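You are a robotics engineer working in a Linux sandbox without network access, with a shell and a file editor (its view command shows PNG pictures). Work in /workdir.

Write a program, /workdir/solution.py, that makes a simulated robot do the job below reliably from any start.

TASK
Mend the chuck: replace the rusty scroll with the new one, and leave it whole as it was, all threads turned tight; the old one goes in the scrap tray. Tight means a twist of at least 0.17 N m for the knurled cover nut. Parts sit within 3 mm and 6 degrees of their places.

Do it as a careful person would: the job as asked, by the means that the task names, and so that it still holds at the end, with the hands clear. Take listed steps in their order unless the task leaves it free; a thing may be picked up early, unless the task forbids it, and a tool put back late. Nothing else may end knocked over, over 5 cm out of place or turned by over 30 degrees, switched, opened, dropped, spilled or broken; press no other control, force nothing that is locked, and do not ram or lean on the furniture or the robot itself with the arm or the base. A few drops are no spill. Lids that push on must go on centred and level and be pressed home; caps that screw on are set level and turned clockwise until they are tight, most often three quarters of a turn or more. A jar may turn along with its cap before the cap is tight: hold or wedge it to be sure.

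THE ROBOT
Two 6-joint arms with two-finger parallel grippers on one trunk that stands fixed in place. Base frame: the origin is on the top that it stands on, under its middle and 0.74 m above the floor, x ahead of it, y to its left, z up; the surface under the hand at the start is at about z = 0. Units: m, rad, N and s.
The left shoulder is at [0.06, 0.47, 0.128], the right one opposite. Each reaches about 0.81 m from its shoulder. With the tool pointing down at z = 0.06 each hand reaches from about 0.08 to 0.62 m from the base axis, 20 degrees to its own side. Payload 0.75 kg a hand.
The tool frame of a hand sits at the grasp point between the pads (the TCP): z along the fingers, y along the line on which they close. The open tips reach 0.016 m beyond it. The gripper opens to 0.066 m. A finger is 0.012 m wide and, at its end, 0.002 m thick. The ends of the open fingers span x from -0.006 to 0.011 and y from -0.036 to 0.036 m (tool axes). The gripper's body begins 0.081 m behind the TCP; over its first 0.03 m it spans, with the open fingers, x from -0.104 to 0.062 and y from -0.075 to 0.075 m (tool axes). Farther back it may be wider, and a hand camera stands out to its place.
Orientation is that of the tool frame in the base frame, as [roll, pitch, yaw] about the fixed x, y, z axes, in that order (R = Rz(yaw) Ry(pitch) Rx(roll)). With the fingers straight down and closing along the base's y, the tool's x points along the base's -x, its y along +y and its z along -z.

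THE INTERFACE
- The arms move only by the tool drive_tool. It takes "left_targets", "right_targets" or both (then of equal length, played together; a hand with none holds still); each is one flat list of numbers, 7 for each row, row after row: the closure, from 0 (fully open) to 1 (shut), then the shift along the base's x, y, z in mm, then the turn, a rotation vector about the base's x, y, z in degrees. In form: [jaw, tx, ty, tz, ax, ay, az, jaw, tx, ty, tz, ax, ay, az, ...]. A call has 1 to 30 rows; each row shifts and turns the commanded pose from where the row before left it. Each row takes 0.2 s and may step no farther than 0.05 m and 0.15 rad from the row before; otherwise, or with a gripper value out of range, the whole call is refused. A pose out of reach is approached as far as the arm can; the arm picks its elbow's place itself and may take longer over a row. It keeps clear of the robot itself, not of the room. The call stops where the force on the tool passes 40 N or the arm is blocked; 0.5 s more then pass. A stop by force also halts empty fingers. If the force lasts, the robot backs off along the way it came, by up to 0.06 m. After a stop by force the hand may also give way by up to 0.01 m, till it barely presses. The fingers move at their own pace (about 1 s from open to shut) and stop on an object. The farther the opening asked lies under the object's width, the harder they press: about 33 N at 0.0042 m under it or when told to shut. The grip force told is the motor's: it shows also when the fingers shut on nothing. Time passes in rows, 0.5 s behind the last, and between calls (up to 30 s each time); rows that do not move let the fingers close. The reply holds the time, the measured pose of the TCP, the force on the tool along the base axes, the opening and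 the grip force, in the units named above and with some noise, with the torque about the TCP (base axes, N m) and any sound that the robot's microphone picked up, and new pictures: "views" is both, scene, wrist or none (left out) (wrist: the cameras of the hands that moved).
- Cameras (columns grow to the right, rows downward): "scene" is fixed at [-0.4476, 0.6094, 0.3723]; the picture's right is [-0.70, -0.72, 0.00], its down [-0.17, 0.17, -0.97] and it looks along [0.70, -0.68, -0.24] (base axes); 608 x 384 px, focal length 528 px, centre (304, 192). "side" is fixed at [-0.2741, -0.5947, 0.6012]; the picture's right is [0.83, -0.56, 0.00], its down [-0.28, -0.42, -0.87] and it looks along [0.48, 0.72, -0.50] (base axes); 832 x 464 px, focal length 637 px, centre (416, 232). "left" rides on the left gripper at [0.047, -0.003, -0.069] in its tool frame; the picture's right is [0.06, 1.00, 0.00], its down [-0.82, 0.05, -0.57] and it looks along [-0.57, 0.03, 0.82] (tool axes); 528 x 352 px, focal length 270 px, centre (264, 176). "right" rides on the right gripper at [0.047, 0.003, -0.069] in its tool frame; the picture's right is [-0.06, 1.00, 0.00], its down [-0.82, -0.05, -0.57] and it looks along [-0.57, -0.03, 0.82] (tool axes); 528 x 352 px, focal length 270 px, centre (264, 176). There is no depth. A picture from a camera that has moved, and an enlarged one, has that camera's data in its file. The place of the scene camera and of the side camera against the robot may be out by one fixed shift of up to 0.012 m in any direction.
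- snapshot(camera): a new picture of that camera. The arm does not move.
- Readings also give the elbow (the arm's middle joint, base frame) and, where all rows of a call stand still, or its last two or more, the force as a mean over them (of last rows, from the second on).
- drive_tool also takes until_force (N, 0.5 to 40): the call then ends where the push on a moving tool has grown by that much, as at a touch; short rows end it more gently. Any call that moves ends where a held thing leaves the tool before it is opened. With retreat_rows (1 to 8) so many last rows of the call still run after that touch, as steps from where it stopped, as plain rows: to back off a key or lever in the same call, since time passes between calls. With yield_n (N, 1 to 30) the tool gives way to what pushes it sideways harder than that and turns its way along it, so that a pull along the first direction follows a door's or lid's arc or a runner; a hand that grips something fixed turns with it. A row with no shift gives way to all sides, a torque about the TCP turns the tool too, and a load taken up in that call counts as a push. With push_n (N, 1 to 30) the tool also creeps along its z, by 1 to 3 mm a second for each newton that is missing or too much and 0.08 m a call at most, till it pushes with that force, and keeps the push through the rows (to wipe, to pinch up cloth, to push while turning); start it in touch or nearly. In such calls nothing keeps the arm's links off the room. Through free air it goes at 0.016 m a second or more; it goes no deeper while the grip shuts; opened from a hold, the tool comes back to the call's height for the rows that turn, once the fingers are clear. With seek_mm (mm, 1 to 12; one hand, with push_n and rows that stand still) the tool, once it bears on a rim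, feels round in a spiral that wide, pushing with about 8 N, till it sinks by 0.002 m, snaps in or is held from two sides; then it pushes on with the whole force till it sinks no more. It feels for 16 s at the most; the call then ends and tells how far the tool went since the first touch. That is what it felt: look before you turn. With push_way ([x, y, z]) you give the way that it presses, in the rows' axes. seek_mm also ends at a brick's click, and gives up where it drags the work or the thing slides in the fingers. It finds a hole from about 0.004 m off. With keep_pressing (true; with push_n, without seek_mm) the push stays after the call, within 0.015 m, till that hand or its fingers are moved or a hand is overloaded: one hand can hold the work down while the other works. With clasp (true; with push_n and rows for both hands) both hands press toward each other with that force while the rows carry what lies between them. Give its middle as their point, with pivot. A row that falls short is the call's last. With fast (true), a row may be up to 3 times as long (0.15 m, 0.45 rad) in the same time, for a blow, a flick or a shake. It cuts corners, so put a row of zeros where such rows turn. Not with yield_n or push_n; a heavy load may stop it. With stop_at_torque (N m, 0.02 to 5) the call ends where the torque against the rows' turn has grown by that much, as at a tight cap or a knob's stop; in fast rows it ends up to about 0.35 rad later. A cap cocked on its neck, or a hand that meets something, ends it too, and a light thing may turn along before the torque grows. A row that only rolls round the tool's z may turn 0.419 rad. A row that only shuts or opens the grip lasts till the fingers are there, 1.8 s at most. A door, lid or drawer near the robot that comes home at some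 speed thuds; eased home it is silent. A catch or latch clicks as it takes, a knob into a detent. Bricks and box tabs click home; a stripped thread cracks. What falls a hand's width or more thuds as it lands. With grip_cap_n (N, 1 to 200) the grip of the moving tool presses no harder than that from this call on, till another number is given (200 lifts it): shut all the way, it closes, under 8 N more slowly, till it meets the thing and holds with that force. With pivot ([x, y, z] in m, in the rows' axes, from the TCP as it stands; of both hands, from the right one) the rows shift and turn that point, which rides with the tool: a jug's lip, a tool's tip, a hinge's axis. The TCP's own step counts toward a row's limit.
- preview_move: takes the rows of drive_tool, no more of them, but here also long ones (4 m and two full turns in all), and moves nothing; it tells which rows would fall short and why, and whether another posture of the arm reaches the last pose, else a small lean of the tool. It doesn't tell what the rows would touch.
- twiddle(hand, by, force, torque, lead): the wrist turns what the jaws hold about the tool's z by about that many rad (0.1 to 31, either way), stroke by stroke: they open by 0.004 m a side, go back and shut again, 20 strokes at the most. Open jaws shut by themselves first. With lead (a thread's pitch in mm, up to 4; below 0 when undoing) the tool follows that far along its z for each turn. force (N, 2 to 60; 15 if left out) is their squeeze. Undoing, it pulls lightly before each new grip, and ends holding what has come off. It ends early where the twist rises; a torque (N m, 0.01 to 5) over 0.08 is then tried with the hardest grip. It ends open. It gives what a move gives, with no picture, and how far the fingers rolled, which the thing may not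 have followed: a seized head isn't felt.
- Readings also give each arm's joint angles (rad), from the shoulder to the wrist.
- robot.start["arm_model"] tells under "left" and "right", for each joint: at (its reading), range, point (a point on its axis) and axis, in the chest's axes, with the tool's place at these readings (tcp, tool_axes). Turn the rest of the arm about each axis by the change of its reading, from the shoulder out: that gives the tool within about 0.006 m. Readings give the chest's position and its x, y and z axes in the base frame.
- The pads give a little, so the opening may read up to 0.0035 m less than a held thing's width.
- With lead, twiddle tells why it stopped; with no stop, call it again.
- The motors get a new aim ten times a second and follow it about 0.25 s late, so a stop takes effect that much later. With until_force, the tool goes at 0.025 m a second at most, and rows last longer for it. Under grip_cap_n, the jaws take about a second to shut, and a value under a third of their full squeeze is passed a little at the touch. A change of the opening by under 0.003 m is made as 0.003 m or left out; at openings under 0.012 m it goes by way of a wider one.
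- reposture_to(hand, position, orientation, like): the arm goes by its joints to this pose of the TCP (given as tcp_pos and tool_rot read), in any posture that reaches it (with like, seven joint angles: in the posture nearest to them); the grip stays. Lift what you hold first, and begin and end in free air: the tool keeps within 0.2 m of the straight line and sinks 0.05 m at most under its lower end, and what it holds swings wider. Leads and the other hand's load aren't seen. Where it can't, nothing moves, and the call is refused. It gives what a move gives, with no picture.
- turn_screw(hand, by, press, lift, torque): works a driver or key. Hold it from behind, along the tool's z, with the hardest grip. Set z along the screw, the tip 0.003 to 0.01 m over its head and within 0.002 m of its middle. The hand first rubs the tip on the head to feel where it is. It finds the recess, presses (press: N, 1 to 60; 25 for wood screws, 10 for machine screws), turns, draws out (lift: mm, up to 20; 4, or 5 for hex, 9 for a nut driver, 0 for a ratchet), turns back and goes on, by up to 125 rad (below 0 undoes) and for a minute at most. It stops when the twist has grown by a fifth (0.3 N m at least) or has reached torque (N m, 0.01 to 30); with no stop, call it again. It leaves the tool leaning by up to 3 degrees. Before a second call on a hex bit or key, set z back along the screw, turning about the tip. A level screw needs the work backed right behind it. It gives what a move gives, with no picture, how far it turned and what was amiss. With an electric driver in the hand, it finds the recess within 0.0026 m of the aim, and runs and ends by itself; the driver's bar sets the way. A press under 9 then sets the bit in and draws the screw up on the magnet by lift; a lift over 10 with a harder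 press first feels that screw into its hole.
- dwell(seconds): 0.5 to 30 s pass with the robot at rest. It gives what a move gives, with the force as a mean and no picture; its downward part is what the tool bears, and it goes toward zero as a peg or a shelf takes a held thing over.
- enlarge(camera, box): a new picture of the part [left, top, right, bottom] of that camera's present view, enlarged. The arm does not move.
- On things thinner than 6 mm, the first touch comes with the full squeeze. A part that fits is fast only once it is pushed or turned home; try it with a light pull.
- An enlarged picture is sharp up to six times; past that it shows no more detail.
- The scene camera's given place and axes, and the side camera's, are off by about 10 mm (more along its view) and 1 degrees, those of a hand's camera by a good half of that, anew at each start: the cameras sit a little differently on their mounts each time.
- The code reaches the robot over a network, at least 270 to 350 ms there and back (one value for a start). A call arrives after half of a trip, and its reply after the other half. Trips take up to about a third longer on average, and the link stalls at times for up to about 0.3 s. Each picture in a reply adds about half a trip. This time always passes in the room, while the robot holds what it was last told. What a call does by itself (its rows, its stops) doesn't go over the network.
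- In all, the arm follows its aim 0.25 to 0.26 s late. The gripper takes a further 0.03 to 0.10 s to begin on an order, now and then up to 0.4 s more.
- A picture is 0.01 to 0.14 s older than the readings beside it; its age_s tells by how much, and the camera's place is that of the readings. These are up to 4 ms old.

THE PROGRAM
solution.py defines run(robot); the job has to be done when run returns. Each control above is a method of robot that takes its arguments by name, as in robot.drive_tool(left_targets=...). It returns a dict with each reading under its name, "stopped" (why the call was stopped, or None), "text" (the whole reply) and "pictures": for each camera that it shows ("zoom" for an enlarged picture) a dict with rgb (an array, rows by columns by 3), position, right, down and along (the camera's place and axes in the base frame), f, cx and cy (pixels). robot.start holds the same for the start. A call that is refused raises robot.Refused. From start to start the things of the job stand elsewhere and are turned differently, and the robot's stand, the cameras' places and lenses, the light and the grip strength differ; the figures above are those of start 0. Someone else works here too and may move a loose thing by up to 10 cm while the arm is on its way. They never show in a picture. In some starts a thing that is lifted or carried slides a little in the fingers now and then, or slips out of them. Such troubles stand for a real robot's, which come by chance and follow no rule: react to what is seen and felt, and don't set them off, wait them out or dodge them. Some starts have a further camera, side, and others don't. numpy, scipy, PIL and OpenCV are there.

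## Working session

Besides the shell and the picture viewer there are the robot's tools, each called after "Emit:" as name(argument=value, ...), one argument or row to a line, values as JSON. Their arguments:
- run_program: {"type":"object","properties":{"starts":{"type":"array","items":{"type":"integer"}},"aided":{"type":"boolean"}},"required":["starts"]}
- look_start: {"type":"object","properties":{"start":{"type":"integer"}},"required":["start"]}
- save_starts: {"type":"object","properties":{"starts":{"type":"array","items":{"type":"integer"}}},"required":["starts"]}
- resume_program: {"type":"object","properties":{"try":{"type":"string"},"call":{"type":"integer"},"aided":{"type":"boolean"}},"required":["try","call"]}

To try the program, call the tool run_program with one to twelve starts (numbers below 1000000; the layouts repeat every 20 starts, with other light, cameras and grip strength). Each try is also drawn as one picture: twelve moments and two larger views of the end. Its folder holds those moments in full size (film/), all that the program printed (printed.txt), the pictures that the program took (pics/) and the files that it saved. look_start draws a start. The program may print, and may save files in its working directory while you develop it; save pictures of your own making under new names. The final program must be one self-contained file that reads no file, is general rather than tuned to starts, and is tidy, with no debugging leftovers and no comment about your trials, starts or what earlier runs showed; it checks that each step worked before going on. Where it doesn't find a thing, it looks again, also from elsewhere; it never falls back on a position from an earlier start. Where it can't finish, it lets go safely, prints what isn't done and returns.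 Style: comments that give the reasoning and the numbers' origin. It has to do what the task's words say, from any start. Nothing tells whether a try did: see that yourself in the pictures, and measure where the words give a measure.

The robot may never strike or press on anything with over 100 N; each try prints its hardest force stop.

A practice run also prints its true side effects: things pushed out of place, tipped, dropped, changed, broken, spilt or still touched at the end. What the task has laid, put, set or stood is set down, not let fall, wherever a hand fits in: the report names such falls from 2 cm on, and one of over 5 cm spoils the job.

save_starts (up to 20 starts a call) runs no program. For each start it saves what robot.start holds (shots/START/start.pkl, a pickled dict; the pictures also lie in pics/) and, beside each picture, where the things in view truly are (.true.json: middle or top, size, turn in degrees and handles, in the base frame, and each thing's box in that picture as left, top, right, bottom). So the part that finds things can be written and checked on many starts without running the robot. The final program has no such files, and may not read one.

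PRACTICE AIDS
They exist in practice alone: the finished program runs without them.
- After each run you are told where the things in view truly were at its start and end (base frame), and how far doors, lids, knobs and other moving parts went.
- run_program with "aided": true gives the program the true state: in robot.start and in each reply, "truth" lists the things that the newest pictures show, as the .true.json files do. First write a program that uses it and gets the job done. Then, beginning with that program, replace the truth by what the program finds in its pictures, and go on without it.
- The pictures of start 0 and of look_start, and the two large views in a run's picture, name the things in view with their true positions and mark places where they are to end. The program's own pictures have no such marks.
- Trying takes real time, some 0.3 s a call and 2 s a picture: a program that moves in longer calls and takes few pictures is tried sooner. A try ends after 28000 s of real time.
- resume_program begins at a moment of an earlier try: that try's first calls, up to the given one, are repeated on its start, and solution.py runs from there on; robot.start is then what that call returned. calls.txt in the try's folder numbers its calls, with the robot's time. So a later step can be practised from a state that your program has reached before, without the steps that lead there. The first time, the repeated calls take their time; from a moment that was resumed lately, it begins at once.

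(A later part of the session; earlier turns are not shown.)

```bash
cd /workdir && ls runs | tail -30; cat w/sum.sh; cat mk.sh; cat w/x_inj.py; cat src/dbg.py
```

```text
052_start607
052_start608
052_start609
052_start612
052_start615
052_start616
052_start617
053_start615
054_start7304
054_start7306
054_start7310
054_start7311
054_start7313
054_start7314
054_start7318
054_start7319
054_start7320
054_start7325
054_start7332
054_start7337
055_start820
055_start823
055_start825
055_start826
055_start828
055_start830
055_start832
055_start833
055_start835
055_start836
#!/bin/bash
# usage: sum.sh 029
for d in /workdir/runs/$1_*; do echo "--- $(basename $d)"; grep -E 'INJECT|FAIL|STOP stop|STUCK|HEARD|slipped|GIVEUP|CRASH|DONE|The ' $d/log.txt | grep -v 'sight_chuck FAIL' | cut -c1-${2:-150}; done
#!/bin/bash
# usage: mk.sh ["python line" ...]   (debug build)
cd /workdir; cat src/[a-f]_*.py src/dbg.py > solution.py; for l in "$@"; do if [ -f "$l" ]; then cat "$l"; else echo "$l"; fi >> solution.py; done; python3 -m py_compile solution.py
# practice only: let go of the carried part at random low moments
import random
INJ={'job':None,'n':{}}; RATE=(0.006,0.018)
_init=Job.__init__
def init(self,robot): _init(self,robot); INJ['job']=self; random.seed(int(self.right.q.sum()*1e6)+int(robot.start['pictures']['right']['rgb'].sum()))
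Job.__init__=init
_drive=Hand.drive
def drive(self,steps,**o):
    job=INJ['job']; part=self.load
    if part and not o and self.closure==1 and INJ['n'].get(id(part),0)<2:
        T=self.tool; H=None
        for k,s in enumerate(steps):
            T=nudged(T,s); P=T@self.held; low=apply(P,part.kind.hull)[:,2].min()
            d=norm(P[:2,3]-job.chuck[:2,3]); over=d<0.0625
            floor=(part.seat[2,3]-0.008*(part.kind is PINION)+part.kind.landing if norm(P[:2,3]-part.seat[:2,3])<0.006 else 0.088) if over else 0
            if s[:3].any() and 0.006<low-floor<0.048 and random.random()<RATE[int(d<0.12)]*(2 if part.kind is NUT else 0.5):
                INJ['n'][id(part)]=INJ['n'].get(id(part),0)+1
                log('INJECT',part.name,'at r%.0f seat%.0f fall%.0f'%(d*1000,norm(P[:2,3]-part.seat[:2,3])*1000,(low-floor)*1000))
                a=[[1.0,*(s[:3]*1000),*np.degrees(s[3:])] for s in steps[:k+1]][-60:]
                while len(a)>26: self.take(self.robot.drive_tool(**{self.side+'_targets':[float(x) for r in a[:26] for x in r]})); a=a[26:]
                j=max(0,1-(self.width+0.008)/0.066)
                a+=[[j,0,0,0,0,0,0]]*3
                self.take(self.robot.drive_tool(**{self.side+'_targets':[float(x) for r in a for x in r]}))
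                self.take(self.robot.drive_tool(**{self.side+'_targets':[j,0,0,0,0,0,0]*2}))
                return _drive(self,[np.zeros(6)]*2)
    return _drive(self,steps,**o)
Hand.drive=drive


import pickle,builtins,os,traceback,time
_shot0=Shot.__init__
def _shot(s,picture,gains,T): _shot0(s,picture,gains,T); s.rgb=np.ascontiguousarray(picture['rgb']); s.gains=np.array(gains)
Shot.__init__=_shot
np.set_printoptions(precision=4,suppress=True,linewidth=220)
DATA=[]; CALLS=[]; rad=math.radians; STATE={'t':0,'truth':[],'depth':0}
def draw(v,shape,T,im=None,k=1,col=(0,255,0)):
    if im is None:
        im=cv2.resize(v.rgb[...,::-1],None,fx=k,fy=k,interpolation=cv2.INTER_CUBIC)
    P,n,off,ok=measure(v,shape,T,2.5)
    for u,g in zip(v.project(P),ok&(abs(off)<0.8)):
        cv2.circle(im,tuple(((u+.5)*k-.5).round().astype(int).tolist()),0 if k<2 else 1,col if g else (0,0,255),-1)
    return im
def load(d):
    pic=dict(d['pic'])
    if 'png' in pic: pic['rgb']=cv2.imdecode(pic['png'],1)
    v=Shot(pic,d.get('gains',np.ones(3)),d['T']); v.hidden=np.unpackbits(d['hidden'])[:v.h*v.w].reshape(v.h,v.w)
    v.q=d['q']; return v
def mm(x): return np.r_[np.array(x[:3])*1000,np.degrees(x[3:])].round(1)
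def P3(T): return None if T is None else '[%.1f %.1f %.1f y%.0f t%.1f]'%(*T[:3,3]*1000,np.degrees(heading(T)),np.degrees(tilt(T)))
class Counted:
    def __init__(s,robot,n=0): s.r=robot; s.n=n; s.start=robot.start; s.Refused=robot.Refused
    def __getattr__(s,name):
        f=getattr(s.r,name)
        def g(**kw):
            s.n+=1; r=f(**kw); CALLS.append((name,kw,{k:v for k,v in r.items() if k not in('pictures','text','truth')}))
            STATE['t']=r.get('t',STATE['t']); STATE['n']=s.n
            if r.get('pictures'): STATE['truth']=r.get('truth',[])
            if r.get('heard'): log('HEARD',r['heard'])
            st=r.get('stopped')
            if st and not any(w in st for w in ('sank','grown','touch','torque','as much as was asked')): log('STOP',st[:110])
            return r
        return g
class _P(pickle.Pickler):
    def persistent_id(s,o):
        if isinstance(o,Counted): return 'robot'
        if isinstance(o,Kind): return 'cls:'+[k for k,v in globals().items() if v is o and k.isupper()][0]
        if isinstance(o,type) and globals().get(o.__name__) is o and o.__module__==Counted.__module__: return 'cls:'+o.__name__
        if isinstance(o,dict) and 'pictures' in o and o.get('pictures'): return 'none'
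def restore(robot,path):
    n,i,job=restore0(robot,path)
    if job.tray is not None and job.tray.shape==(3,): job.tray=upright(job.tray)
    for h in (job.right,job.left): h.gains=getattr(h,'gains',np.ones(3))
    for p in job.parts: p.has_fallen=getattr(p,'has_fallen',False)
    return n,i,job
def restore0(robot,path):
    class U(pickle.Unpickler):
        def persistent_load(s,k): return robot if k=='robot' else {} if k=='none' else globals()[k[4:]]
    return U(open('/workdir/runs/'+path,'rb')).load()
_log=None
def log(*a):
    if _log: builtins.print('%5.0f #%d'%(STATE['t'],STATE.get('n',0)),' '*STATE['depth'],*a,file=_log,flush=True)
def print(*a): log(*a); builtins.print(*a)
def truth_of(name,T):
    if name.split()[-1] in ('nut','pinion'): name=name.split()[-1]
    t=[t for t in STATE['truth'] if name in t['name'] and 'centre' in t]
    if not t or T is None: return ''
    t=min(t,key=lambda t:norm(np.array(t['centre'])-T[:3,3])); return 'true %s y%.0f t%.0f'%((np.array(t['centre'])*1000).round().astype(int),t['yaw'],t['tilt'])
def hook(cls,name,after):
    f=getattr(cls,name)
    def g(*a,**k):
        STATE['depth']+=1
        try: r=f(*a,**k)
        finally: STATE['depth']-=1
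        m=after(r,*a,**k)
        if m: log(name,m)
        return r
    setattr(cls,name,staticmethod(g) if isinstance(cls.__dict__[name],staticmethod) else g)
FITS=[]
def _looked(v,h,box=None):
    DATA.append(dict(tag=traceback.extract_stack()[-3].name,t=STATE['t'],side=h.side,pic=dict(png=cv2.imencode('.png',v.rgb)[1],f=v.f,cx=v.centre[0]+.5,cy=v.centre[1]+.5),gains=v.gains,T=v.T,hidden=np.packbits(v.hidden),q=v.q,tool=h.tool,width=h.width,truth=STATE['truth'],mount=h.mount,held=h.held,load=h.load and h.load.name)); FITS.clear()
def _fitted(r,f,*a,**k): FITS.append(f); del FITS[:-40]
def _best(): 
    if not FITS: return 'nofit'
    f=max(FITS,key=lambda f:f.score); return 'pic%d s%.2f/%d'%(len(DATA)-1,f.score,f.points)
def _pose(part,T):
    if T is not None and DATA: DATA[-1].update(part=part.name,fit=T)
    return P3(T)+' '+truth_of(part.name,T) if T is not None else ''
def install():
    hook(Hand,'look',_looked); hook(Fit,'__init__',_fitted)
    hook(Hand,'sight_fingers',lambda r,h,w:'%s n%d %s'%(h.side,len(h.finger_sightings),_best()))
    hook(Hand,'add_sighting',lambda r,h,v,f,C:'%s pic%d s%.2f/%d was %s'%(h.side,len(DATA)-1,f.score,f.points,mm(gap(C,f.T))))
    hook(Job,'sight_chuck',lambda r,j,h,v,*a:None if h.sightings and h.sightings[-1][0] is v.q else 'FAIL '+_best())
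    hook(Job,'inspect',lambda r,j,h,p,g:'%s %s %s %s d%s'%(p.name,'ok' if r else 'FAIL',_best(),_pose(p,p.pose if r else g),mm(gap(g,p.pose))[:3] if r else ''))
    hook(Job,'measure_held',lambda r,h:'%s rel %s %.1f %s'%(_best(),(h.held[:3,3]*1000).round(1),np.degrees(math.asin(h.held[0,2])),_pose(h.load,h.tool@h.held)))
    hook(Job,'find_tray',lambda r,j:'%s %s'%(P3(j.tray),truth_of('scrap tray',j.tray)))
    hook(Hand,'balance',lambda r,h:'%s %s'%(h.side,h.gains.round(2)))
    hook(Job,'free_spot',lambda r,j,h,p:P3(r))
    hook(Job,'lift',lambda r,j,h:None if r else 'STUCK')
    hook(Job,'set_down',lambda r,j,h,T:None if r else 'FAIL')
    hook(Job,'enter',lambda r,j,h,p:'ok' if r else 'FAIL')
    hook(Job,'stroke',lambda r,j,n,t,a,**k:'%.1f->%.2f %s Tz %.2f e%s F%s'%(a,r[0],'STOP' if r[1] else '',j.right.torque[2],((j.right.tool[:3,3]-n.seat[:3,3])*1000).round(1),j.right.force.round()) if r[1] or abs(a)<1 or VERBOSE else None)
    hook(Hand,'touch',lambda r,h,T=None,depth=0:'e%s F%s'%('' if T is None else mm(gap(T,h.tool))[:3],h.force))
    hook(Job,'tighten',lambda r,j,n,drag:'drag %.2f Tz %s'%(drag,[c[2]['right_torque'][2] for c in CALLS[-11:-2]])+('' if r else ' FAIL'))
    hook(Job,'seated',lambda r,h,p:'%s %s %s d%s %s'%(p.name,'ok' if r else 'FAIL',_best(),(gap(p.seat,max(FITS,key=lambda f:f.score).T)[:3]@p.seat[:3,:3]*1000).round(1),truth_of(p.name,p.seat)))
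    hook(Job,'pick',lambda r,j,h,p:None if r else 'FAIL w%.4f g%.0f'%(h.width,h.grip))
    hook(Job,'screw_on',lambda r,j,*a:None if r else 'FAIL')
    f0=Job.holds_down
    def hd(h):
        T=h.tool; r=f0(h); log('holds_down','ok' if r else 'FAIL',mm(gap(T,h.tool))[:3],h.force); return r
    Job.holds_down=staticmethod(hd)
    f1=Job.release
    def rel(j,h):
        T=h.tool; st=h.strain.copy(); n=len(CALLS); f1(j,h); P=[np.array(c[2][h.side+'_tcp_pos']) for c in CALLS[n-4:n+4] if c[0]=='drive_tool'][-5:]
        log('release strain',(st*1000).round(),'relax',((P[1]-P[0])*1000).round(1),'open',((P[4]-P[1])*1000).round(1))
    Job.release=rel
    hook(Job,'regrip',lambda r,j,*a:None if r else 'FAIL')
    hook(Job,'run_down',lambda r,j,*a:None if r is not None else 'FAIL')
    hook(Job,'put_in_tray',lambda r,j,*a:None if r else 'FAIL')
    hook(Hand,'descend',lambda r,h,T:None if r else 'FAIL e%s F%s'%(mm(gap(T,h.tool)),h.force))
VERBOSE=False; RESUME=None; LAST=99
def finish(job):
    pickle.dump((DATA,dict(calls=CALLS,bare=job.table.bare,heights=job.heights())),open('data.pkl','wb'))
def run(robot):
    global _log
    _log=open('log.txt','w'); install(); robot=Counted(robot); first=0; t0=time.time()
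    if RESUME: robot.n,first,job=restore(robot,RESUME)
    else: job=Job(robot)
    try:
        for i,(name,step) in enumerate(job.steps()):
            if i<first or i>LAST: continue
            _P(open(f'cp_{i}.pkl','wb')).dump((robot.n,i,job)); log('==',i,name,'cp call',robot.n)
            step()
            if i<2: h=(job.right,job.left)[i]; log('errors',np.degrees(h.errors[:6]).round(1),mm(h.errors[6:12]),(h.errors[12:]*1000).round(1),P3(job.chuck))
        job.leave(); print('DONE %.0fs real, %.0f cpu'%(time.time()-t0,time.process_time()))
    except GiveUp as e: print('GIVEUP in',i,name,':',e); job.leave()
    except Exception: print('CRASH in',i,name,traceback.format_exc()[-700:])
    finish(job)
```

```bash
cd /workdir && for s in 826 823; do echo "=== $s"; tail -45 runs/055_start$s/log.txt | cut -c1-200; done; w/sum.sh 055 120 | grep -E '^---|GIVEUP|DONE|CRASH'
```

```text
=== 826
   86 #37  inspect new scroll ok pic12 s0.88/172 [185.5 -253.2 -0.1 y-0 t0.3] true [ 197 -258   16] y-77 t0 d[-0.5  0.6 -0.3]
   86 #37  errors [ 2.5  0.6 -0.4 -1.   1.5  2.1] [ 5.7  2.1 -7.3  0.2 -0.  -0.2] [-0.4  0.2  0.9] [150.2 -46.7 0.0 y2 t0.0]
   86 #37  == 1 find the scrap tray cp call 37
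   94 #41  sight_fingers left n1 pic12 s1.00/148
   98 #44  sight_fingers left n2 pic12 s1.00/148
  102 #47  sight_fingers left n3 pic12 s1.00/148
  106 #49  balance left [0.94 0.93 0.87]
  106 #50   add_sighting left pic14 s0.86/256 was [-10.1 -17.7   2.4  -2.9   4.6  -2.2]
  111 #52   add_sighting left pic15 s0.91/202 was [-5.7  2.7  6.9  1.  -0.4  0. ]
  116 #54   add_sighting left pic16 s0.90/226 was [-1.   3.6  0.5  0.9  0.2  0.1]
  122 #56   add_sighting left pic17 s0.89/219 was [ 1.2  1.2 -0.   0.3 -0.3 -0. ]
  126 #58   add_sighting left pic18 s0.86/184 was [-0.3  0.4  0.2  0.4  0.   0.1]
  132 #60  find_tray [168.0 236.0 0.0 y2 t0.0] true [200 230  16] y-90 t0
  137 #61  errors [-1.   0.8 -0.3 -4.7  1.  -0.1] [  0.   -1.8 -13.    0.5   0.2  -0.6] [-39.8  -5.    1.2] [150.2 -46.7 0.0 y2 t0.0]
  137 #61  == 2 take off the first nut cp call 61
  163 #75   stroke -0.5->0.50  Tz -0.11 e[ 0.2 -0.2 18.9] F[-2. -2.  3.]
  301 #159    INJECT first nut at r56 seat1 fall13
  308 #166    measure_held pic20 s0.71/75 rel [ 2.7 -0.1 19.9] -0.1 [176.1 4.8 121.4 y2 t0.4] true [198   1 131] y19 t1
  308 #166  free_spot [296.0 -88.0 0.0 y-146 t0.0]
  315 #168   measure_held pic21 s0.63/75 rel [ 3.5 -0.  19.3] -1.6 [294.8 -87.4 31.8 y-145 t2.0] true [313 -96  41] y-128 t1
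  333 #185   touch e[ 0.1  1.3 -1.3] F[-2.5 -3.7 11. ]
  340 #190   release strain [ 0. 16.  0.  5. -3. -1.] relax [0.1 0.1 0.1] open [ 1.4  1.  -0.7]
  340 #190  == 3 take off the second nut cp call 190
  368 #208   stroke -0.5->0.50  Tz -0.12 e[ 0.7 -0.7 19.9] F[ 0.  3. -0.]
  501 #285    measure_held pic22 s0.71/76 rel [ 1.2 -0.1 18.8] 0.9 [94.8 -48.4 124.0 y2 t1.0] true [115 -50 132] y19 t0
  501 #285  free_spot [40.0 -152.0 0.0 y69 t0.1]
  514 #288   measure_held pic23 s0.71/76 rel [ 1.  -0.1 18.8] 1.6 [41.2 -150.1 27.2 y69 t0.5] true [  58 -149   35] y86 t1
  522 #296   touch e[0.2 1.1 0.5] F[-0.5 -0.2 13. ]
  529 #301   release strain [-0.  9.  4.  6.  0. -2.] relax [0. 0. 0.] open [0.1 1.4 0.1]
  529 #301  == 4 take off the third nut cp call 301
  552 #313   stroke -0.5->0.49  Tz -0.08 e[-0.4  0.5 18.3] F[1. 2. 4.]
  692 #396    measure_held pic24 s0.74/76 rel [ 1.1 -0.1 18.8] -0.1 [179.5 -94.5 121.9 y2 t0.3] true [198 -99 130] y20 t0
  692 #396  free_spot [240.0 -168.0 0.0 y-27 t0.2]
  697 #398   measure_held pic25 s0.73/75 rel [ 1.7 -0.  18.2] -0.7 [240.8 -165.4 27.9 y-27 t1.5] true [ 256 -173   36] y-9 t1
  706 #406   touch e[ 0.6 -0.   0.1] F[-3.6 -5.  14.4]
  712 #411   release strain [ 1. 13.  0. -2. -1.  6.] relax [0.1 0.  0.1] open [ 0.9  1.2 -0.5]
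  712 #411  == 5 take off the cover cp call 411
  737 #428    measure_held pic26 s0.91/152 rel [ 3.7 -0.  23.7] -0.1 [150.7 -48.5 125.1 y2 t0.2] true [171 -51 138] y-90 t0
  737 #428  free_spot [48.0 -256.0 0.2 y33 t0.1]
  744 #430   measure_held pic27 s0.89/152 rel [ 3.7 -0.  23.7] -0.1 [47.4 -253.0 35.9 y33 t1.1] true [  60 -252   47] y-59 t1
  746 #432    INJECT cover at r232 seat232 fall14
  753 #437   descend FAIL e[-0.2  2.2  4.4  0.4  0.1 -0.3] F[-3.  -6.1 23.2]
  755 #438  set_down FAIL
  755 #438  GIVEUP in 5 take off the cover : there is no room to put the cover down
  793 #446  touch e F[ 1.1 -1.7 10.5]
=== 823
  874 #494   stroke -5.6->19.72 STOP Tz 0.09 e[-0.3  5.  22.4] F[ 1.  6. -2.]
  875 #495   holds_down ok [-0. -0.  0.] [  0.5   1.2 -19.1]
  889 #506   stroke -0.5->0.49  Tz -0.08 e[ 0.1  0.1 18.2] F[ 0. -1.  2.]
  892 #509   holds_down FAIL [-1.4  2.   9.8] [ 0.1  1.1 -3.7]
  896 #514    measure_held pic32 s0.79/71 rel [-0.5  0.  11.9] 2.9 [198.4 -43.5 131.2 y1 t2.5] true [197 -44 140] y28 t0
  896 #514  free_spot [136.0 -200.0 0.0 y-8 t0.2]
  902 #516   measure_held pic33 s0.54/71 rel [-0.4 -0.  12.6] -0.1 [137.0 -195.7 32.6 y-8 t4.0] true [ 133 -196   42] y19 t4
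  910 #523   touch e[ 1.4 -0.2  4.3] F[-0.8 -2.1 15.9]
  918 #528   release strain [ 7.  2.  2.  0. -8.  1.] relax [-0.1  0.1  0. ] open [-0.3  0.2  0.4]
  918 #528  == 5 take off the cover cp call 528
  944 #547    measure_held pic34 s0.76/138 rel [ 3.8 -0.  22.4] 0.0 [170.4 1.0 126.9 y1 t0.4] true [170   0 139] y-90 t0
  944 #547  free_spot [360.0 -208.0 0.3 y-76 t0.2]
  952 #549   measure_held pic35 s0.86/138 rel [ 3.8 -0.  22.3] 0.0 [360.8 -207.4 37.0 y-76 t1.4] true [ 356 -212   48] y-167 t1
  962 #559   touch e[ 1.4 -1.1  0.3] F[ 0.7 -2.6 15.2]
  970 #564   release strain [14. 14.  4.  1. -8.  3.] relax [0.  0.1 0. ] open [0.4 0.2 0.2]
  970 #564  == 6 take off the first pinion cp call 564
 1001 #584    measure_held pic36 s0.82/40 rel [-16.6   0.1  11.7] 0.1 [225.9 2.1 121.5 y-179 t0.1] true [226   0 121] y93 t90
 1001 #584  free_spot [256.0 -280.0 9.2 y159 t3.0]
 1001 #584   INJECT first pinion at r290 seat281 fall20
 1012 #587  The first pinion slipped out of the fingers; looking for it.
 1023 #595   inspect first pinion ok pic38 s0.95/91 [267.2 -289.6 8.2 y168 t3.2] true [ 262 -293    9] y79 t93 d[  7.3 -10.6  -1. ]
 1036 #608    measure_held pic39 s0.78/41 rel [-17.   -0.3   9.3] -0.0 [268.7 -289.3 32.9 y169 t3.2] true [ 264 -293   33] y80 t93
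 1036 #608  free_spot [280.0 -296.0 9.2 y-178 t3.0]
 1039 #610   measure_held pic40 s0.79/42 rel [-17.   -0.3   9.3] -0.1 [280.2 -297.1 35.9 y-179 t2.9] true [ 275 -301   36] y91 t93
 1052 #621   touch e[-0.1 -1.1  0.4] F[-1.4 -1.9 14.3]
 1059 #626   release strain [ -2.   1.   1.   4. -13.   0.] relax [0.  0.  0.1] open [ 0.2 -8.2  0.4]
 1059 #626  == 7 take off the second pinion cp call 626
 1088 #645    measure_held pic41 s0.95/40 rel [-17.    0.2  12.5] 0.1 [141.4 48.2 122.3 y-59 t0.3] true [142  48 123] y-149 t90
 1088 #645  free_spot [80.0 -240.0 9.2 y-58 t3.0]
 1101 #648   measure_held pic42 s1.00/43 rel [-17.   -0.1  12.4] -0.2 [81.9 -237.1 44.2 y-58 t1.8] true [  77 -236   44] y-105 t92
 1110 #656   touch e[ 0.4 -0.4 -0.3] F[ 0.4 -4.9 14.9]
 1118 #661   release strain [ 0.  3.  0.  2. -9. -7.] relax [-0.1  0.3  0.1] open [0.  0.1 0.1]
 1118 #661  == 8 take off the third pinion cp call 661
 1140 #676    INJECT third pinion at r56 seat1 fall41
 1144 #679  The third pinion slipped out of the fingers; looking for it.
 1161 #692  pick FAIL w0.0000 g26
 1167 #697   inspect third pinion FAIL pic43 s0.33/90 [143.1 -48.3 77.0 y61 t0.0] true [ 184 -109    9] y50 t93 d
 1218 #714   inspect third pinion ok pic48 s0.93/90 [185.8 -107.9 8.5 y-50 t3.2] true [ 184 -109    9] y50 t93 d[-0.1 -1.5 -0.7]
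 1224 #719   descend FAIL e[ 1.3  0.3  6.9  0.6 -0.2 -0. ] F[-1.9 -9.8 16.2]
 1224 #719  pick FAIL w0.0348 g0
 1239 #725   inspect third pinion FAIL pic49 s0.33/3 [185.8 -107.9 8.5 y-50 t3.2] true [ 184 -109    9] y50 t93 d
 1272 #738   inspect third pinion FAIL pic53 s0.12/32 [186.0 -107.0 9.2 y-50 t3.1] true [ 184 -109    9] y50 t93 d
 1324 #755   inspect third pinion FAIL pic58 s0.14/42 [182.2 -98.0 9.2 y-52 t3.4] true [ 184 -109    9] y50 t93 d
 1343 #761   inspect third pinion FAIL pic60 s0.15/33 [183.6 -104.8 9.2 y-50 t3.4] true [ 184 -109    9] y50 t93 d
 1352 #764  GIVEUP in 8 take off the third pinion : the third pinion is not in sight
--- 055_start820
 2211 #1325  DONE 1516s real, 54 cpu
--- 055_start823
 1352 #764  GIVEUP in 8 take off the third pinion : the third pinion is not in sight
--- 055_start825
 2028 #1293  DONE 1431s real, 53 cpu
--- 055_start826
  755 #438  GIVEUP in 5 take off the cover : there is no room to put the cover down
--- 055_start828
 2312 #1354  DONE 1601s real, 90 cpu
--- 055_start830
 3411 #1757  GIVEUP in 17 screw on and tighten the third nut : the third nut would not go to its place
--- 055_start832
 2059 #1090  GIVEUP in 16 screw on and tighten the second nut : the second nut is not in sight
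--- 055_start833
 2130 #1301  DONE 1496s real, 53 cpu
--- 055_start835
 1980 #1240  DONE 1425s real, 54 cpu
--- 055_start836
 2259 #1360  DONE 1580s real, 73 cpu
```

```bash
cd /workdir && cat w/show.py; cat w/lib.py; python3 w/show.py 055_start823:48,49,53,58; ls -t *.png w/*.png pics 2>/dev/null | head -3
```

```text
exec(open('/workdir/w/lib.py').read())
def show(items,out,cols=3,scale=0.84):
    ims=[]
    for run,ids in items:
        D,x=data(run)
        for i in ids:
            d=D[i]; im=cv2.imdecode(d['pic']['png'],1)[...,::-1].copy(); im=cv2.resize(im,(528,352))
            cv2.putText(im,'%s %d %s z%.0f'%(run[-3:],i,d['tag'],d['tool'][2,3]*1000),(5,18),0,0.55,(0,255,255),2); ims.append(cv2.resize(im,None,fx=scale,fy=scale,interpolation=cv2.INTER_AREA))
    while len(ims)%cols: ims.append(ims[0]*0)
    cv2.imwrite(out,np.vstack([np.hstack(ims[i:i+cols]) for i in range(0,len(ims),cols)]))
if __name__=='__main__':
    show([(a.split(':')[0],[int(i) for i in a.split(':')[1].split(',')]) for a in sys.argv[1:]],'/workdir/w/show.png')
import sys,glob; sys.path.insert(0,'/workdir/w')
from mont import mont
for f in sorted(glob.glob('/workdir/src/[a-f]_*.py'))+['/workdir/src/dbg.py']: exec(compile(open(f).read(),f,'exec'))
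def data(run): return pickle.load(open(f'/workdir/runs/{run}/data.pkl','rb'))
KINDS={'nut':NUT,'cover':COVER,'pinion':PINION,'new scroll':SCROLL,'rusty scroll':SCROLL}
print=builtins.print
w/show.png
w/m311.png
w/f217.png
```

View /workdir/w/show.png

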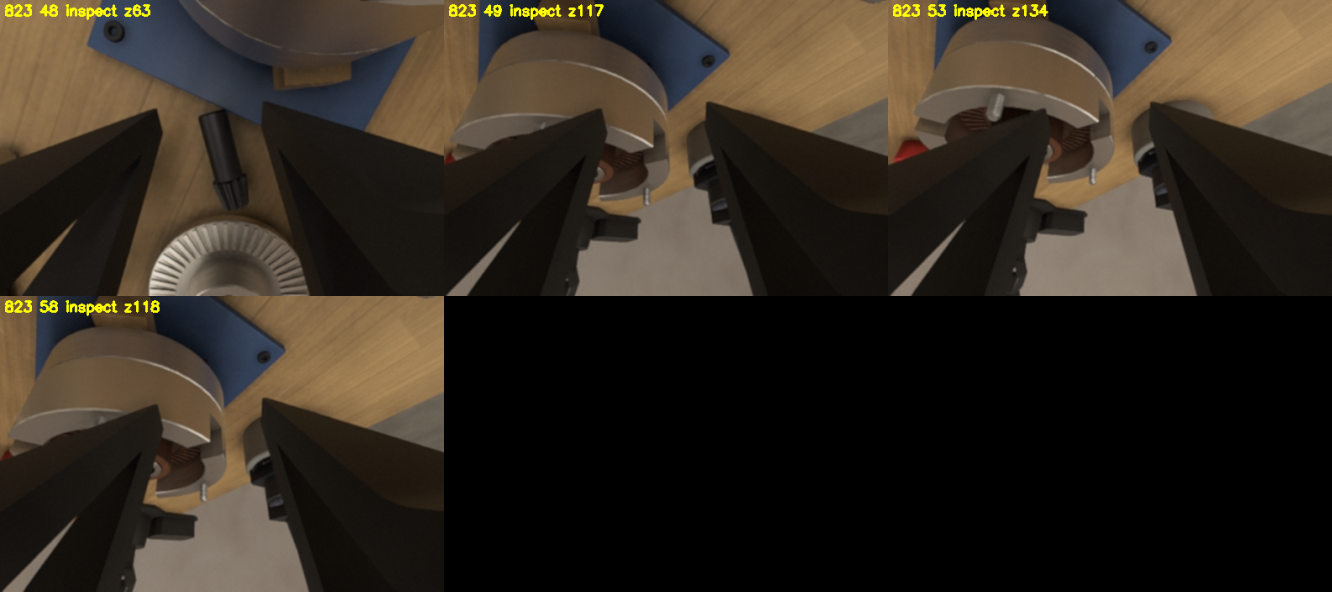

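```bash
cd /workdir && grep -n 'INJECT' runs/055_start830/log.txt | tail -3; awk '/== 17/{f=1} f' runs/055_start830/log.txt | cut -c1-170 | head -50; echo; echo 832; awk '/== 16/{f=1} f' runs/055_start832/log.txt | cut -c1-170 | head -30
```

```text
97: 1152 #648   INJECT second pinion at r238 seat286 fall13
168: 1716 #1020    INJECT first nut at r56 seat68 fall28
187: 2082 #1195    INJECT second nut at r156 seat130 fall26
 2284 #1317  == 17 screw on and tighten the third nut cp call 1317
 2290 #1320   inspect third nut FAIL pic101 s0.35/158 [143.4 -151.6 0.0 y-71 t0.0] true [114   0 100] y-137 t0 d
 2321 #1327   inspect third nut FAIL pic103 s0.43/111 [247.7 169.0 6.5 y-90 t56.1] true [198  48 100] y145 t0 d
 2342 #1334   inspect third nut FAIL pic105 s0.57/161 [132.0 103.3 6.5 y-81 t56.0] true [198  48 100] y145 t0 d
 2378 #1342   inspect third nut FAIL pic107 s0.56/57 [51.0 46.5 6.5 y-142 t55.9] true [114   0 100] y-137 t0 d
 2409 #1350   inspect third nut FAIL pic109 s0.53/169 [260.2 -81.0 11.7 y-154 t89.8] true [198  48 100] y145 t0 d
 2454 #1361   inspect third nut FAIL pic112 s0.17/6 [195.1 -497.8 11.8 y152 t89.9] true [ 174 -481   12] y-125 t90 d
 2481 #1368   inspect third nut FAIL pic114 s0.51/160 [225.0 159.5 6.5 y-82 t56.1] true [198  48 100] y145 t0 d
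 2491 #1371   inspect third nut FAIL pic115 s0.38/155 [106.6 92.8 6.5 y-52 t55.9] true [114   0 100] y-137 t0 d
 2500 #1374   inspect third nut FAIL pic116 s0.45/165 [277.9 42.8 6.6 y86 t56.6] true [198  48 100] y145 t0 d
 2534 #1381   inspect third nut ok pic118 s0.68/136 [177.8 -492.5 12.2 y-103 t91.4] true [ 174 -481   12] y-125 t90 d[-1.5  2.8  5.7]
 2549 #1392   descend FAIL e[ 3.3 -1.9 81.7  0.9 -1.4 -6.8] F[ 0.  -0.2  1.9]
 2549 #1392  pick FAIL w0.0418 g0
 2557 #1397   inspect third nut ok pic119 s0.69/161 [180.0 -490.3 12.3 y-102 t90.9] true [ 174 -481   12] y-125 t90 d[2.2 2.2 0.1]
 2573 #1408   descend FAIL e[-1.1 -0.2 81.6 -0.2 -0.6 -2.9] F[0.4 1.3 0.8]
 2573 #1408  pick FAIL w0.0418 g0
 2593 #1417   inspect third nut ok pic121 s0.70/125 [173.5 -480.1 7.1 y143 t90.8] true [ 174 -481   12] y-125 t90 d[-6.5 10.2 -5.2]
 2607 #1428   descend FAIL e[11.3  2.  69.3 -0.5 -1.  12.5] F[ 3.8 -0.4 -0.1]
 2607 #1428  pick FAIL w0.0418 g0
 2616 #1433   inspect third nut ok pic122 s0.80/171 [175.6 -480.8 6.0 y-39 t87.7] true [ 174 -481   12] y-125 t90 d[ 2.1 -0.7 -1.1]
 2641 #1447   descend FAIL e[ 0.2 -0.5 82.5 -0.4 -0.2  0.2] F[0.9 0.8 2.8]
 2641 #1447  pick FAIL w0.0416 g0
 2660 #1454   inspect third nut ok pic123 s0.82/141 [172.7 -485.0 5.1 y-35 t87.1] true [ 174 -481   12] y-125 t90 d[-2.9 -4.3 -0.9]
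 2683 #1467   descend FAIL e[-0.7 -1.  83.5 -1.2 -4.3 -0.6] F[ 0.2 -0.3  2.6]
 2683 #1467  pick FAIL w0.0416 g0
 2692 #1472   inspect third nut ok pic124 s0.73/161 [171.0 -486.9 4.8 y-35 t88.0] true [ 174 -481   12] y-125 t90 d[-1.7 -1.8 -0.3]
 2715 #1485   descend FAIL e[ 1.  -1.4 83.2 -1.2 -4.4 -0.1] F[ 1.8 -1.5  3.8]
 2715 #1485  pick FAIL w0.0416 g0
 2725 #1490   inspect third nut ok pic125 s0.76/140 [172.1 -484.3 4.4 y-35 t88.2] true [ 174 -481   12] y-125 t90 d[ 1.1  2.5 -0.4]
 2750 #1504   descend FAIL e[ 1.  -2.6 82.5 -0.8 -0.5 -0.2] F[-0.2  0.1  3.5]
 2750 #1504  pick FAIL w0.0418 g1
 2760 #1509   inspect third nut FAIL pic126 s1.00/6 [172.1 -484.3 4.4 y-35 t88.2] true [ 174 -481   12] y-125 t90 d
 2781 #1515   inspect third nut FAIL pic128 s0.86/29 [173.9 -481.9 11.7 y-43 t89.7] true [ 174 -481   12] y-125 t90 d
 2814 #1523   inspect third nut FAIL pic130 s0.90/31 [173.6 -481.5 11.9 y147 t90.4] true [ 174 -481   12] y-125 t90 d
 2837 #1530   inspect third nut ok pic132 s0.88/170 [174.5 -480.7 10.7 y-36 t89.2] true [ 174 -481   12] y-125 t90 d[-3.3  0.5 -1. ]
 2859 #1543   descend FAIL e[ 1.5 -2.1 80.9 -0.8 -4.3 -0.4] F[0.9 0.3 2.1]
 2859 #1543  pick FAIL w0.0416 g0
 2869 #1548   inspect third nut ok pic133 s0.92/144 [175.0 -481.1 10.1 y-36 t87.8] true [ 174 -481   12] y-125 t90 d[ 0.5 -0.3 -0.7]
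 2893 #1562   descend FAIL e[ 1.4 -0.5 80.7 -0.6 -1.6 -0.1] F[ 0.4 -0.4  3.1]
 2893 #1562  pick FAIL w0.0414 g0
 2901 #1567   inspect third nut FAIL pic134 s0.83/24 [175.0 -481.1 10.1 y-36 t87.8] true [ 174 -481   12] y-125 t90 d
 2942 #1578   inspect third nut FAIL pic137 s0.91/32 [174.9 -482.6 11.8 y146 t90.1] true [ 174 -481   12] y-125 t90 d
 2967 #1586   inspect third nut FAIL pic139 s0.84/37 [177.5 -480.8 11.8 y146 t90.1] true [ 174 -481   12] y-125 t90 d
 2996 #1593   inspect third nut FAIL pic141 s0.46/160 [226.3 162.2 6.5 y-84 t56.0] true [198  48 100] y145 t0 d
 3009 #1597   inspect third nut FAIL pic142 s0.38/128 [106.9 95.3 6.5 y-51 t55.9] true [114   0 100] y-137 t0 d
 3018 #1600   inspect third nut FAIL pic143 s0.51/158 [278.9 43.1 6.6 y89 t56.7] true [198  48 100] y145 t0 d
 3053 #1607   inspect third nut FAIL pic145 s0.52/162 [180.7 -496.9 6.5 y68 t56.1] true [ 174 -481   12] y-125 t90 d
 3104 #1621   inspect third nut ok pic149 s0.82/170 [174.6 -481.4 9.6 y-35 t88.3] true [ 174 -481   12] y-125 t90 d[ 0.6  1.2 -2.3]
 3129 #1635   descend FAIL e[ 1.4 -0.1 81.3  0.1 -0.4  0. ] F[2.  0.8 2.2]
 3129 #1635  pick FAIL w0.0418 g0

832
 1728 #989  == 16 screw on and tighten the second nut cp call 989
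 1735 #992   inspect second nut ok pic71 s0.88/104 [31.0 -232.6 0.0 y-94 t0.1] true [  42 -231    8] y-76 t0 d[-0.1 -0.6  0. ]
 1751 #1005    measure_held pic72 s0.69/75 rel [ 0.1  0.  19.5] -0.9 [31.1 -233.4 22.2 y-94 t1.1] true [  42 -232   30] y-76 t1
 1751 #1005    INJECT second nut at r148 seat129 fall36
 1757 #1008  The second nut slipped out of the fingers; looking for it.
 1764 #1013   inspect second nut ok pic73 s0.95/104 [32.2 -226.1 1.3 y-87 t0.1] true [  44 -225    8] y-60 t0 d[0.7 1.1 1.3]
 1778 #1025    measure_held pic74 s0.81/77 rel [ 0.   0.1 18.4] 1.4 [31.2 -225.3 22.8 y-86 t1.1] true [  43 -224   30] y-60 t0
 1778 #1025    INJECT second nut at r52 seat8 fall34
 1788 #1027    HEARD thud
 1791 #1029  The second nut slipped out of the fingers; looking for it.
 1815 #1037   inspect second nut FAIL pic76 s0.67/43 [48.1 -100.7 98.0 y2 t0.0] true [148 -52 100] y-20 t0 d
 1848 #1044   inspect second nut FAIL pic78 s0.42/90 [206.3 -24.1 6.5 y-122 t56.1] true [148 -52 100] y-20 t0 d
 1869 #1049   inspect second nut FAIL pic79 s0.32/132 [95.4 -172.9 6.7 y-28 t57.4] true [ 185 -235    8] y-5 t0 d
 1927 #1062   inspect second nut FAIL pic83 s0.60/160 [248.9 -318.4 6.5 y116 t56.1] true [ 185 -235    8] y-5 t0 d
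 1959 #1068   inspect second nut FAIL pic85 s0.33/148 [178.4 -70.2 6.5 y93 t56.2] true [148 -52 100] y-20 t0 d
 1974 #1071   inspect second nut FAIL pic86 s0.40/130 [105.7 25.3 6.5 y-28 t56.1] true [148 -52 100] y-20 t0 d
 2046 #1087   inspect second nut FAIL pic91 s0.35/122 [66.6 21.8 6.5 y-4 t56.1] true [148 -52 100] y-20 t0 d
 2059 #1090  GIVEUP in 16 screw on and tighten the second nut : the second nut is not in sight
```

```bash
cd /workdir && cat w/ed.py; sed -n 1,110p src/b_vision.py
```

```text
def sub(f,a,b,n=1):
    f='/workdir/src/'+f
    s=open(f).read(); assert s.count(a)>=1,(f,a); open(f,'w').write(s.replace(a,b,n))
def between(f,a,b,new):
    """replace from the start of a up to (not including) b"""
    f='/workdir/src/'+f
    s=open(f).read(); i=s.index(a); j=s.index(b,i+1) if b else len(s); open(f,'w').write(s[:i]+new+s[j:])


# --------------------------------------------------------------------------------------------- Measuring by edges
# There is no depth, but the parts' sizes are known. A shape is a function that gives, for an eye in the shape's
# own frame, its visible outline as rows of (point, tangent, cue); its pose is found by laying that on the edges.

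# The cue says which colour lies inside an outline. That tells its edge from those of shadows and glints.
ANY, GREEN, BLUE, DARK = range(4)

# How far an edge is sought (pixels) in the rounds of a fit; 20 pixels are about 8 mm at a hand's working distance.
COARSE = (20, 14, 10, 7, 5, 3, 2, 2)
MEDIUM = COARSE[2:]


class Shot:
    """A picture, white-balanced by three gains, together with the pose T of its camera."""

    def __init__(self, picture, gains, T):
        self.img = cv2.GaussianBlur(np.ascontiguousarray(picture['rgb'] * gains, np.float32), (0, 0), 0.7)
        self.f = picture['f']
        self.centre = np.array([picture['cx'], picture['cy']]) - 0.5       # OpenCV counts from a pixel's middle
        self.T = T
        self.h, self.w = self.img.shape[:2]
        self.hidden = np.zeros((self.h, self.w), np.uint8)
        # Differences of logarithms do not change with the brightness; the 10 damps the grain in dark places.
        # Each cue is clipped to the span between the material and its usual background and scaled to about 80.
        logs = np.log(self.img + 10)
        r, g, b = logs[..., 0], logs[..., 1], logs[..., 2]
        green = np.clip(np.minimum(g - r, g - b + 0.12), -0.03, 0.18) * 400
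        blue = np.clip(b - np.maximum(r, g), -0.05, 0.2) * 300
        dark = -np.clip(logs.mean(2), 3.6, 4.7) * 80 - np.maximum(blue, 20)
        self.cues = np.dstack([green, blue, dark]).astype(np.float32)

    def colours(self):
        """Masks of the materials. Colour is taken against the wood in the same picture, which cancels the light;
        the bounds lie between the materials' log ratios of red to green and of green to blue."""
        logs = np.log(cv2.GaussianBlur(self.img, (0, 0), 0.8) + 10)
        red, yellow, light = logs[..., 0] - logs[..., 1], logs[..., 1] - logs[..., 2], logs.mean(2)
        table = (abs(red - 0.19) < 0.13) & (abs(yellow - 0.36) < 0.17) & (light > 4.3)
        wood = [np.median(c[table]) for c in (red, yellow, light)] if table.mean() > 0.03 else (0.19, 0.34, 4.9)
        red, yellow, light = red - wood[0], yellow - wood[1], light - wood[2]
        return {'wood': (abs(red) < 0.085) & (abs(yellow) < 0.14) & (light > -0.85),
                'steel': (yellow < -0.13) & (red > -0.3) & (red < 0.02) & (light > -0.65),
                'grey': (yellow < -0.11) & (red > -0.3) & (red < 0.03),
                'rust': (red > 0.09) & (red < 0.55) & (yellow < 0.1),
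                'red': ndimage.binary_propagation(red > 0.55, mask=red > 0.15),     # the tray, its sheen and its load
                'green': (red < -0.33) & (yellow > -0.4),
                'black': (light < -0.85) & (red < 0.05) & (red > -0.33) & (yellow < -0.14)}

    @property
    def eye(self):
        return self.T[:3, 3]

    def project(self, points):
        X = (np.asarray(points) - self.eye) @ self.T[:3, :3]
        return self.f * X[..., :2] / np.maximum(X[..., 2:], 1e-4) + self.centre

    @staticmethod
    def sample(image, uv):
        return cv2.remap(image, uv[..., 0].astype(np.float32), uv[..., 1].astype(np.float32),
                         cv2.INTER_LINEAR, borderMode=cv2.BORDER_REPLICATE)

    def hide(self, points):
        """Mask out what the hull of these points covers."""
        uv = np.clip(self.project(points), -5000, 5000).astype(np.int32)
        cv2.fillConvexPoly(self.hidden, cv2.convexHull(uv), 1)

    def contrast(self, colour, points):
        """By how much more of this colour there is within the hull of the points than in a ring around it."""
        uv = np.clip(self.project(points), -5000, 5000)
        hulls = (cv2.convexHull((uv.mean(0) + (uv - uv.mean(0)) * k).astype(np.int32)) for k in (0.9, 1.2, 1.8))
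        inside, border, outside = (cv2.fillConvexPoly(np.zeros_like(self.hidden), h, 1) > self.hidden for h in hulls)
        shares = [self.colours[colour][region].sum() / max(region.sum(), 1) for region in (inside, outside & ~border)]
        return shares[0] - shares[1]

    def sees(self, uv):
        i = np.clip(uv.round(), 0, [self.w - 1, self.h - 1]).astype(int)
        inside = (uv[..., 0] > 2) & (uv[..., 0] < self.w - 3) & (uv[..., 1] > 2) & (uv[..., 1] < self.h - 3)
        return inside & (self.hidden[i[..., 1], i[..., 0]] == 0)

    def edges(self, uv, normal, cue, reach):
        """The offsets along the outward normals of the best edges within reach, and which of them exist."""
        rows = np.arange(len(uv))
        along = np.c_[-normal[:, 1], normal[:, 0]][:, None]
        steps = np.arange(-reach - 1, reach + 1.01, 0.5)
        grid = uv[:, None] + steps[None, :, None] * normal[:, None]
        colour = sum(self.sample(self.img, grid + a * along) for a in (-1, 0, 1)) / 3
        change = norm(colour[:, 2:] - colour[:, :-2], axis=2)
        weight = np.sqrt(change)
        if cue.any():
            like = sum(self.sample(self.cues, grid + a * along) for a in (-1, 1))[rows, :, np.maximum(cue - 1, 0)] / 2
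            fall = cv2.dilate(np.maximum(like[:, :-2] - like[:, 2:], 0), np.ones((1, 3)))
            weight = np.where(cue[:, None] > 0, np.sqrt(weight * fall) * (fall > 2), weight)
        # An edge is a peak of the change that stands out of the grain (3 levels); the nearer ones count more.
        steps, middle = steps[1:-1], change[:, 1:-1]
        peak = (middle >= change[:, 2:]) & (middle > change[:, :-2]) & (middle > 3)
        score = weight[:, 1:-1] * peak * np.exp(-0.5 * (steps[1:-1] / (0.8 * reach)) ** 2)
        i = score.argmax(1) + 1
        a, b, c = change[rows, i - 1], change[rows, i], change[rows, i + 1]
        return steps[i] + 0.25 * (a - c) / np.minimum(a - 2 * b + c, -1e-6), score.max(1) > 0     # parabola's top


def measure(shot, shape, T, reach):
    """The shape's visible points at pose T, their normals in the picture, and the edges found there."""
    outline = shape(apply(inv(T), shot.eye))
    P = apply(T, outline[:, :3])
    uv = shot.project(P)
    keep = shot.sees(uv) & ((P - shot.eye) @ shot.T[:3, 2] > 0.01)
    P, uv, outline = P[keep], uv[keep], outline[keep]
```

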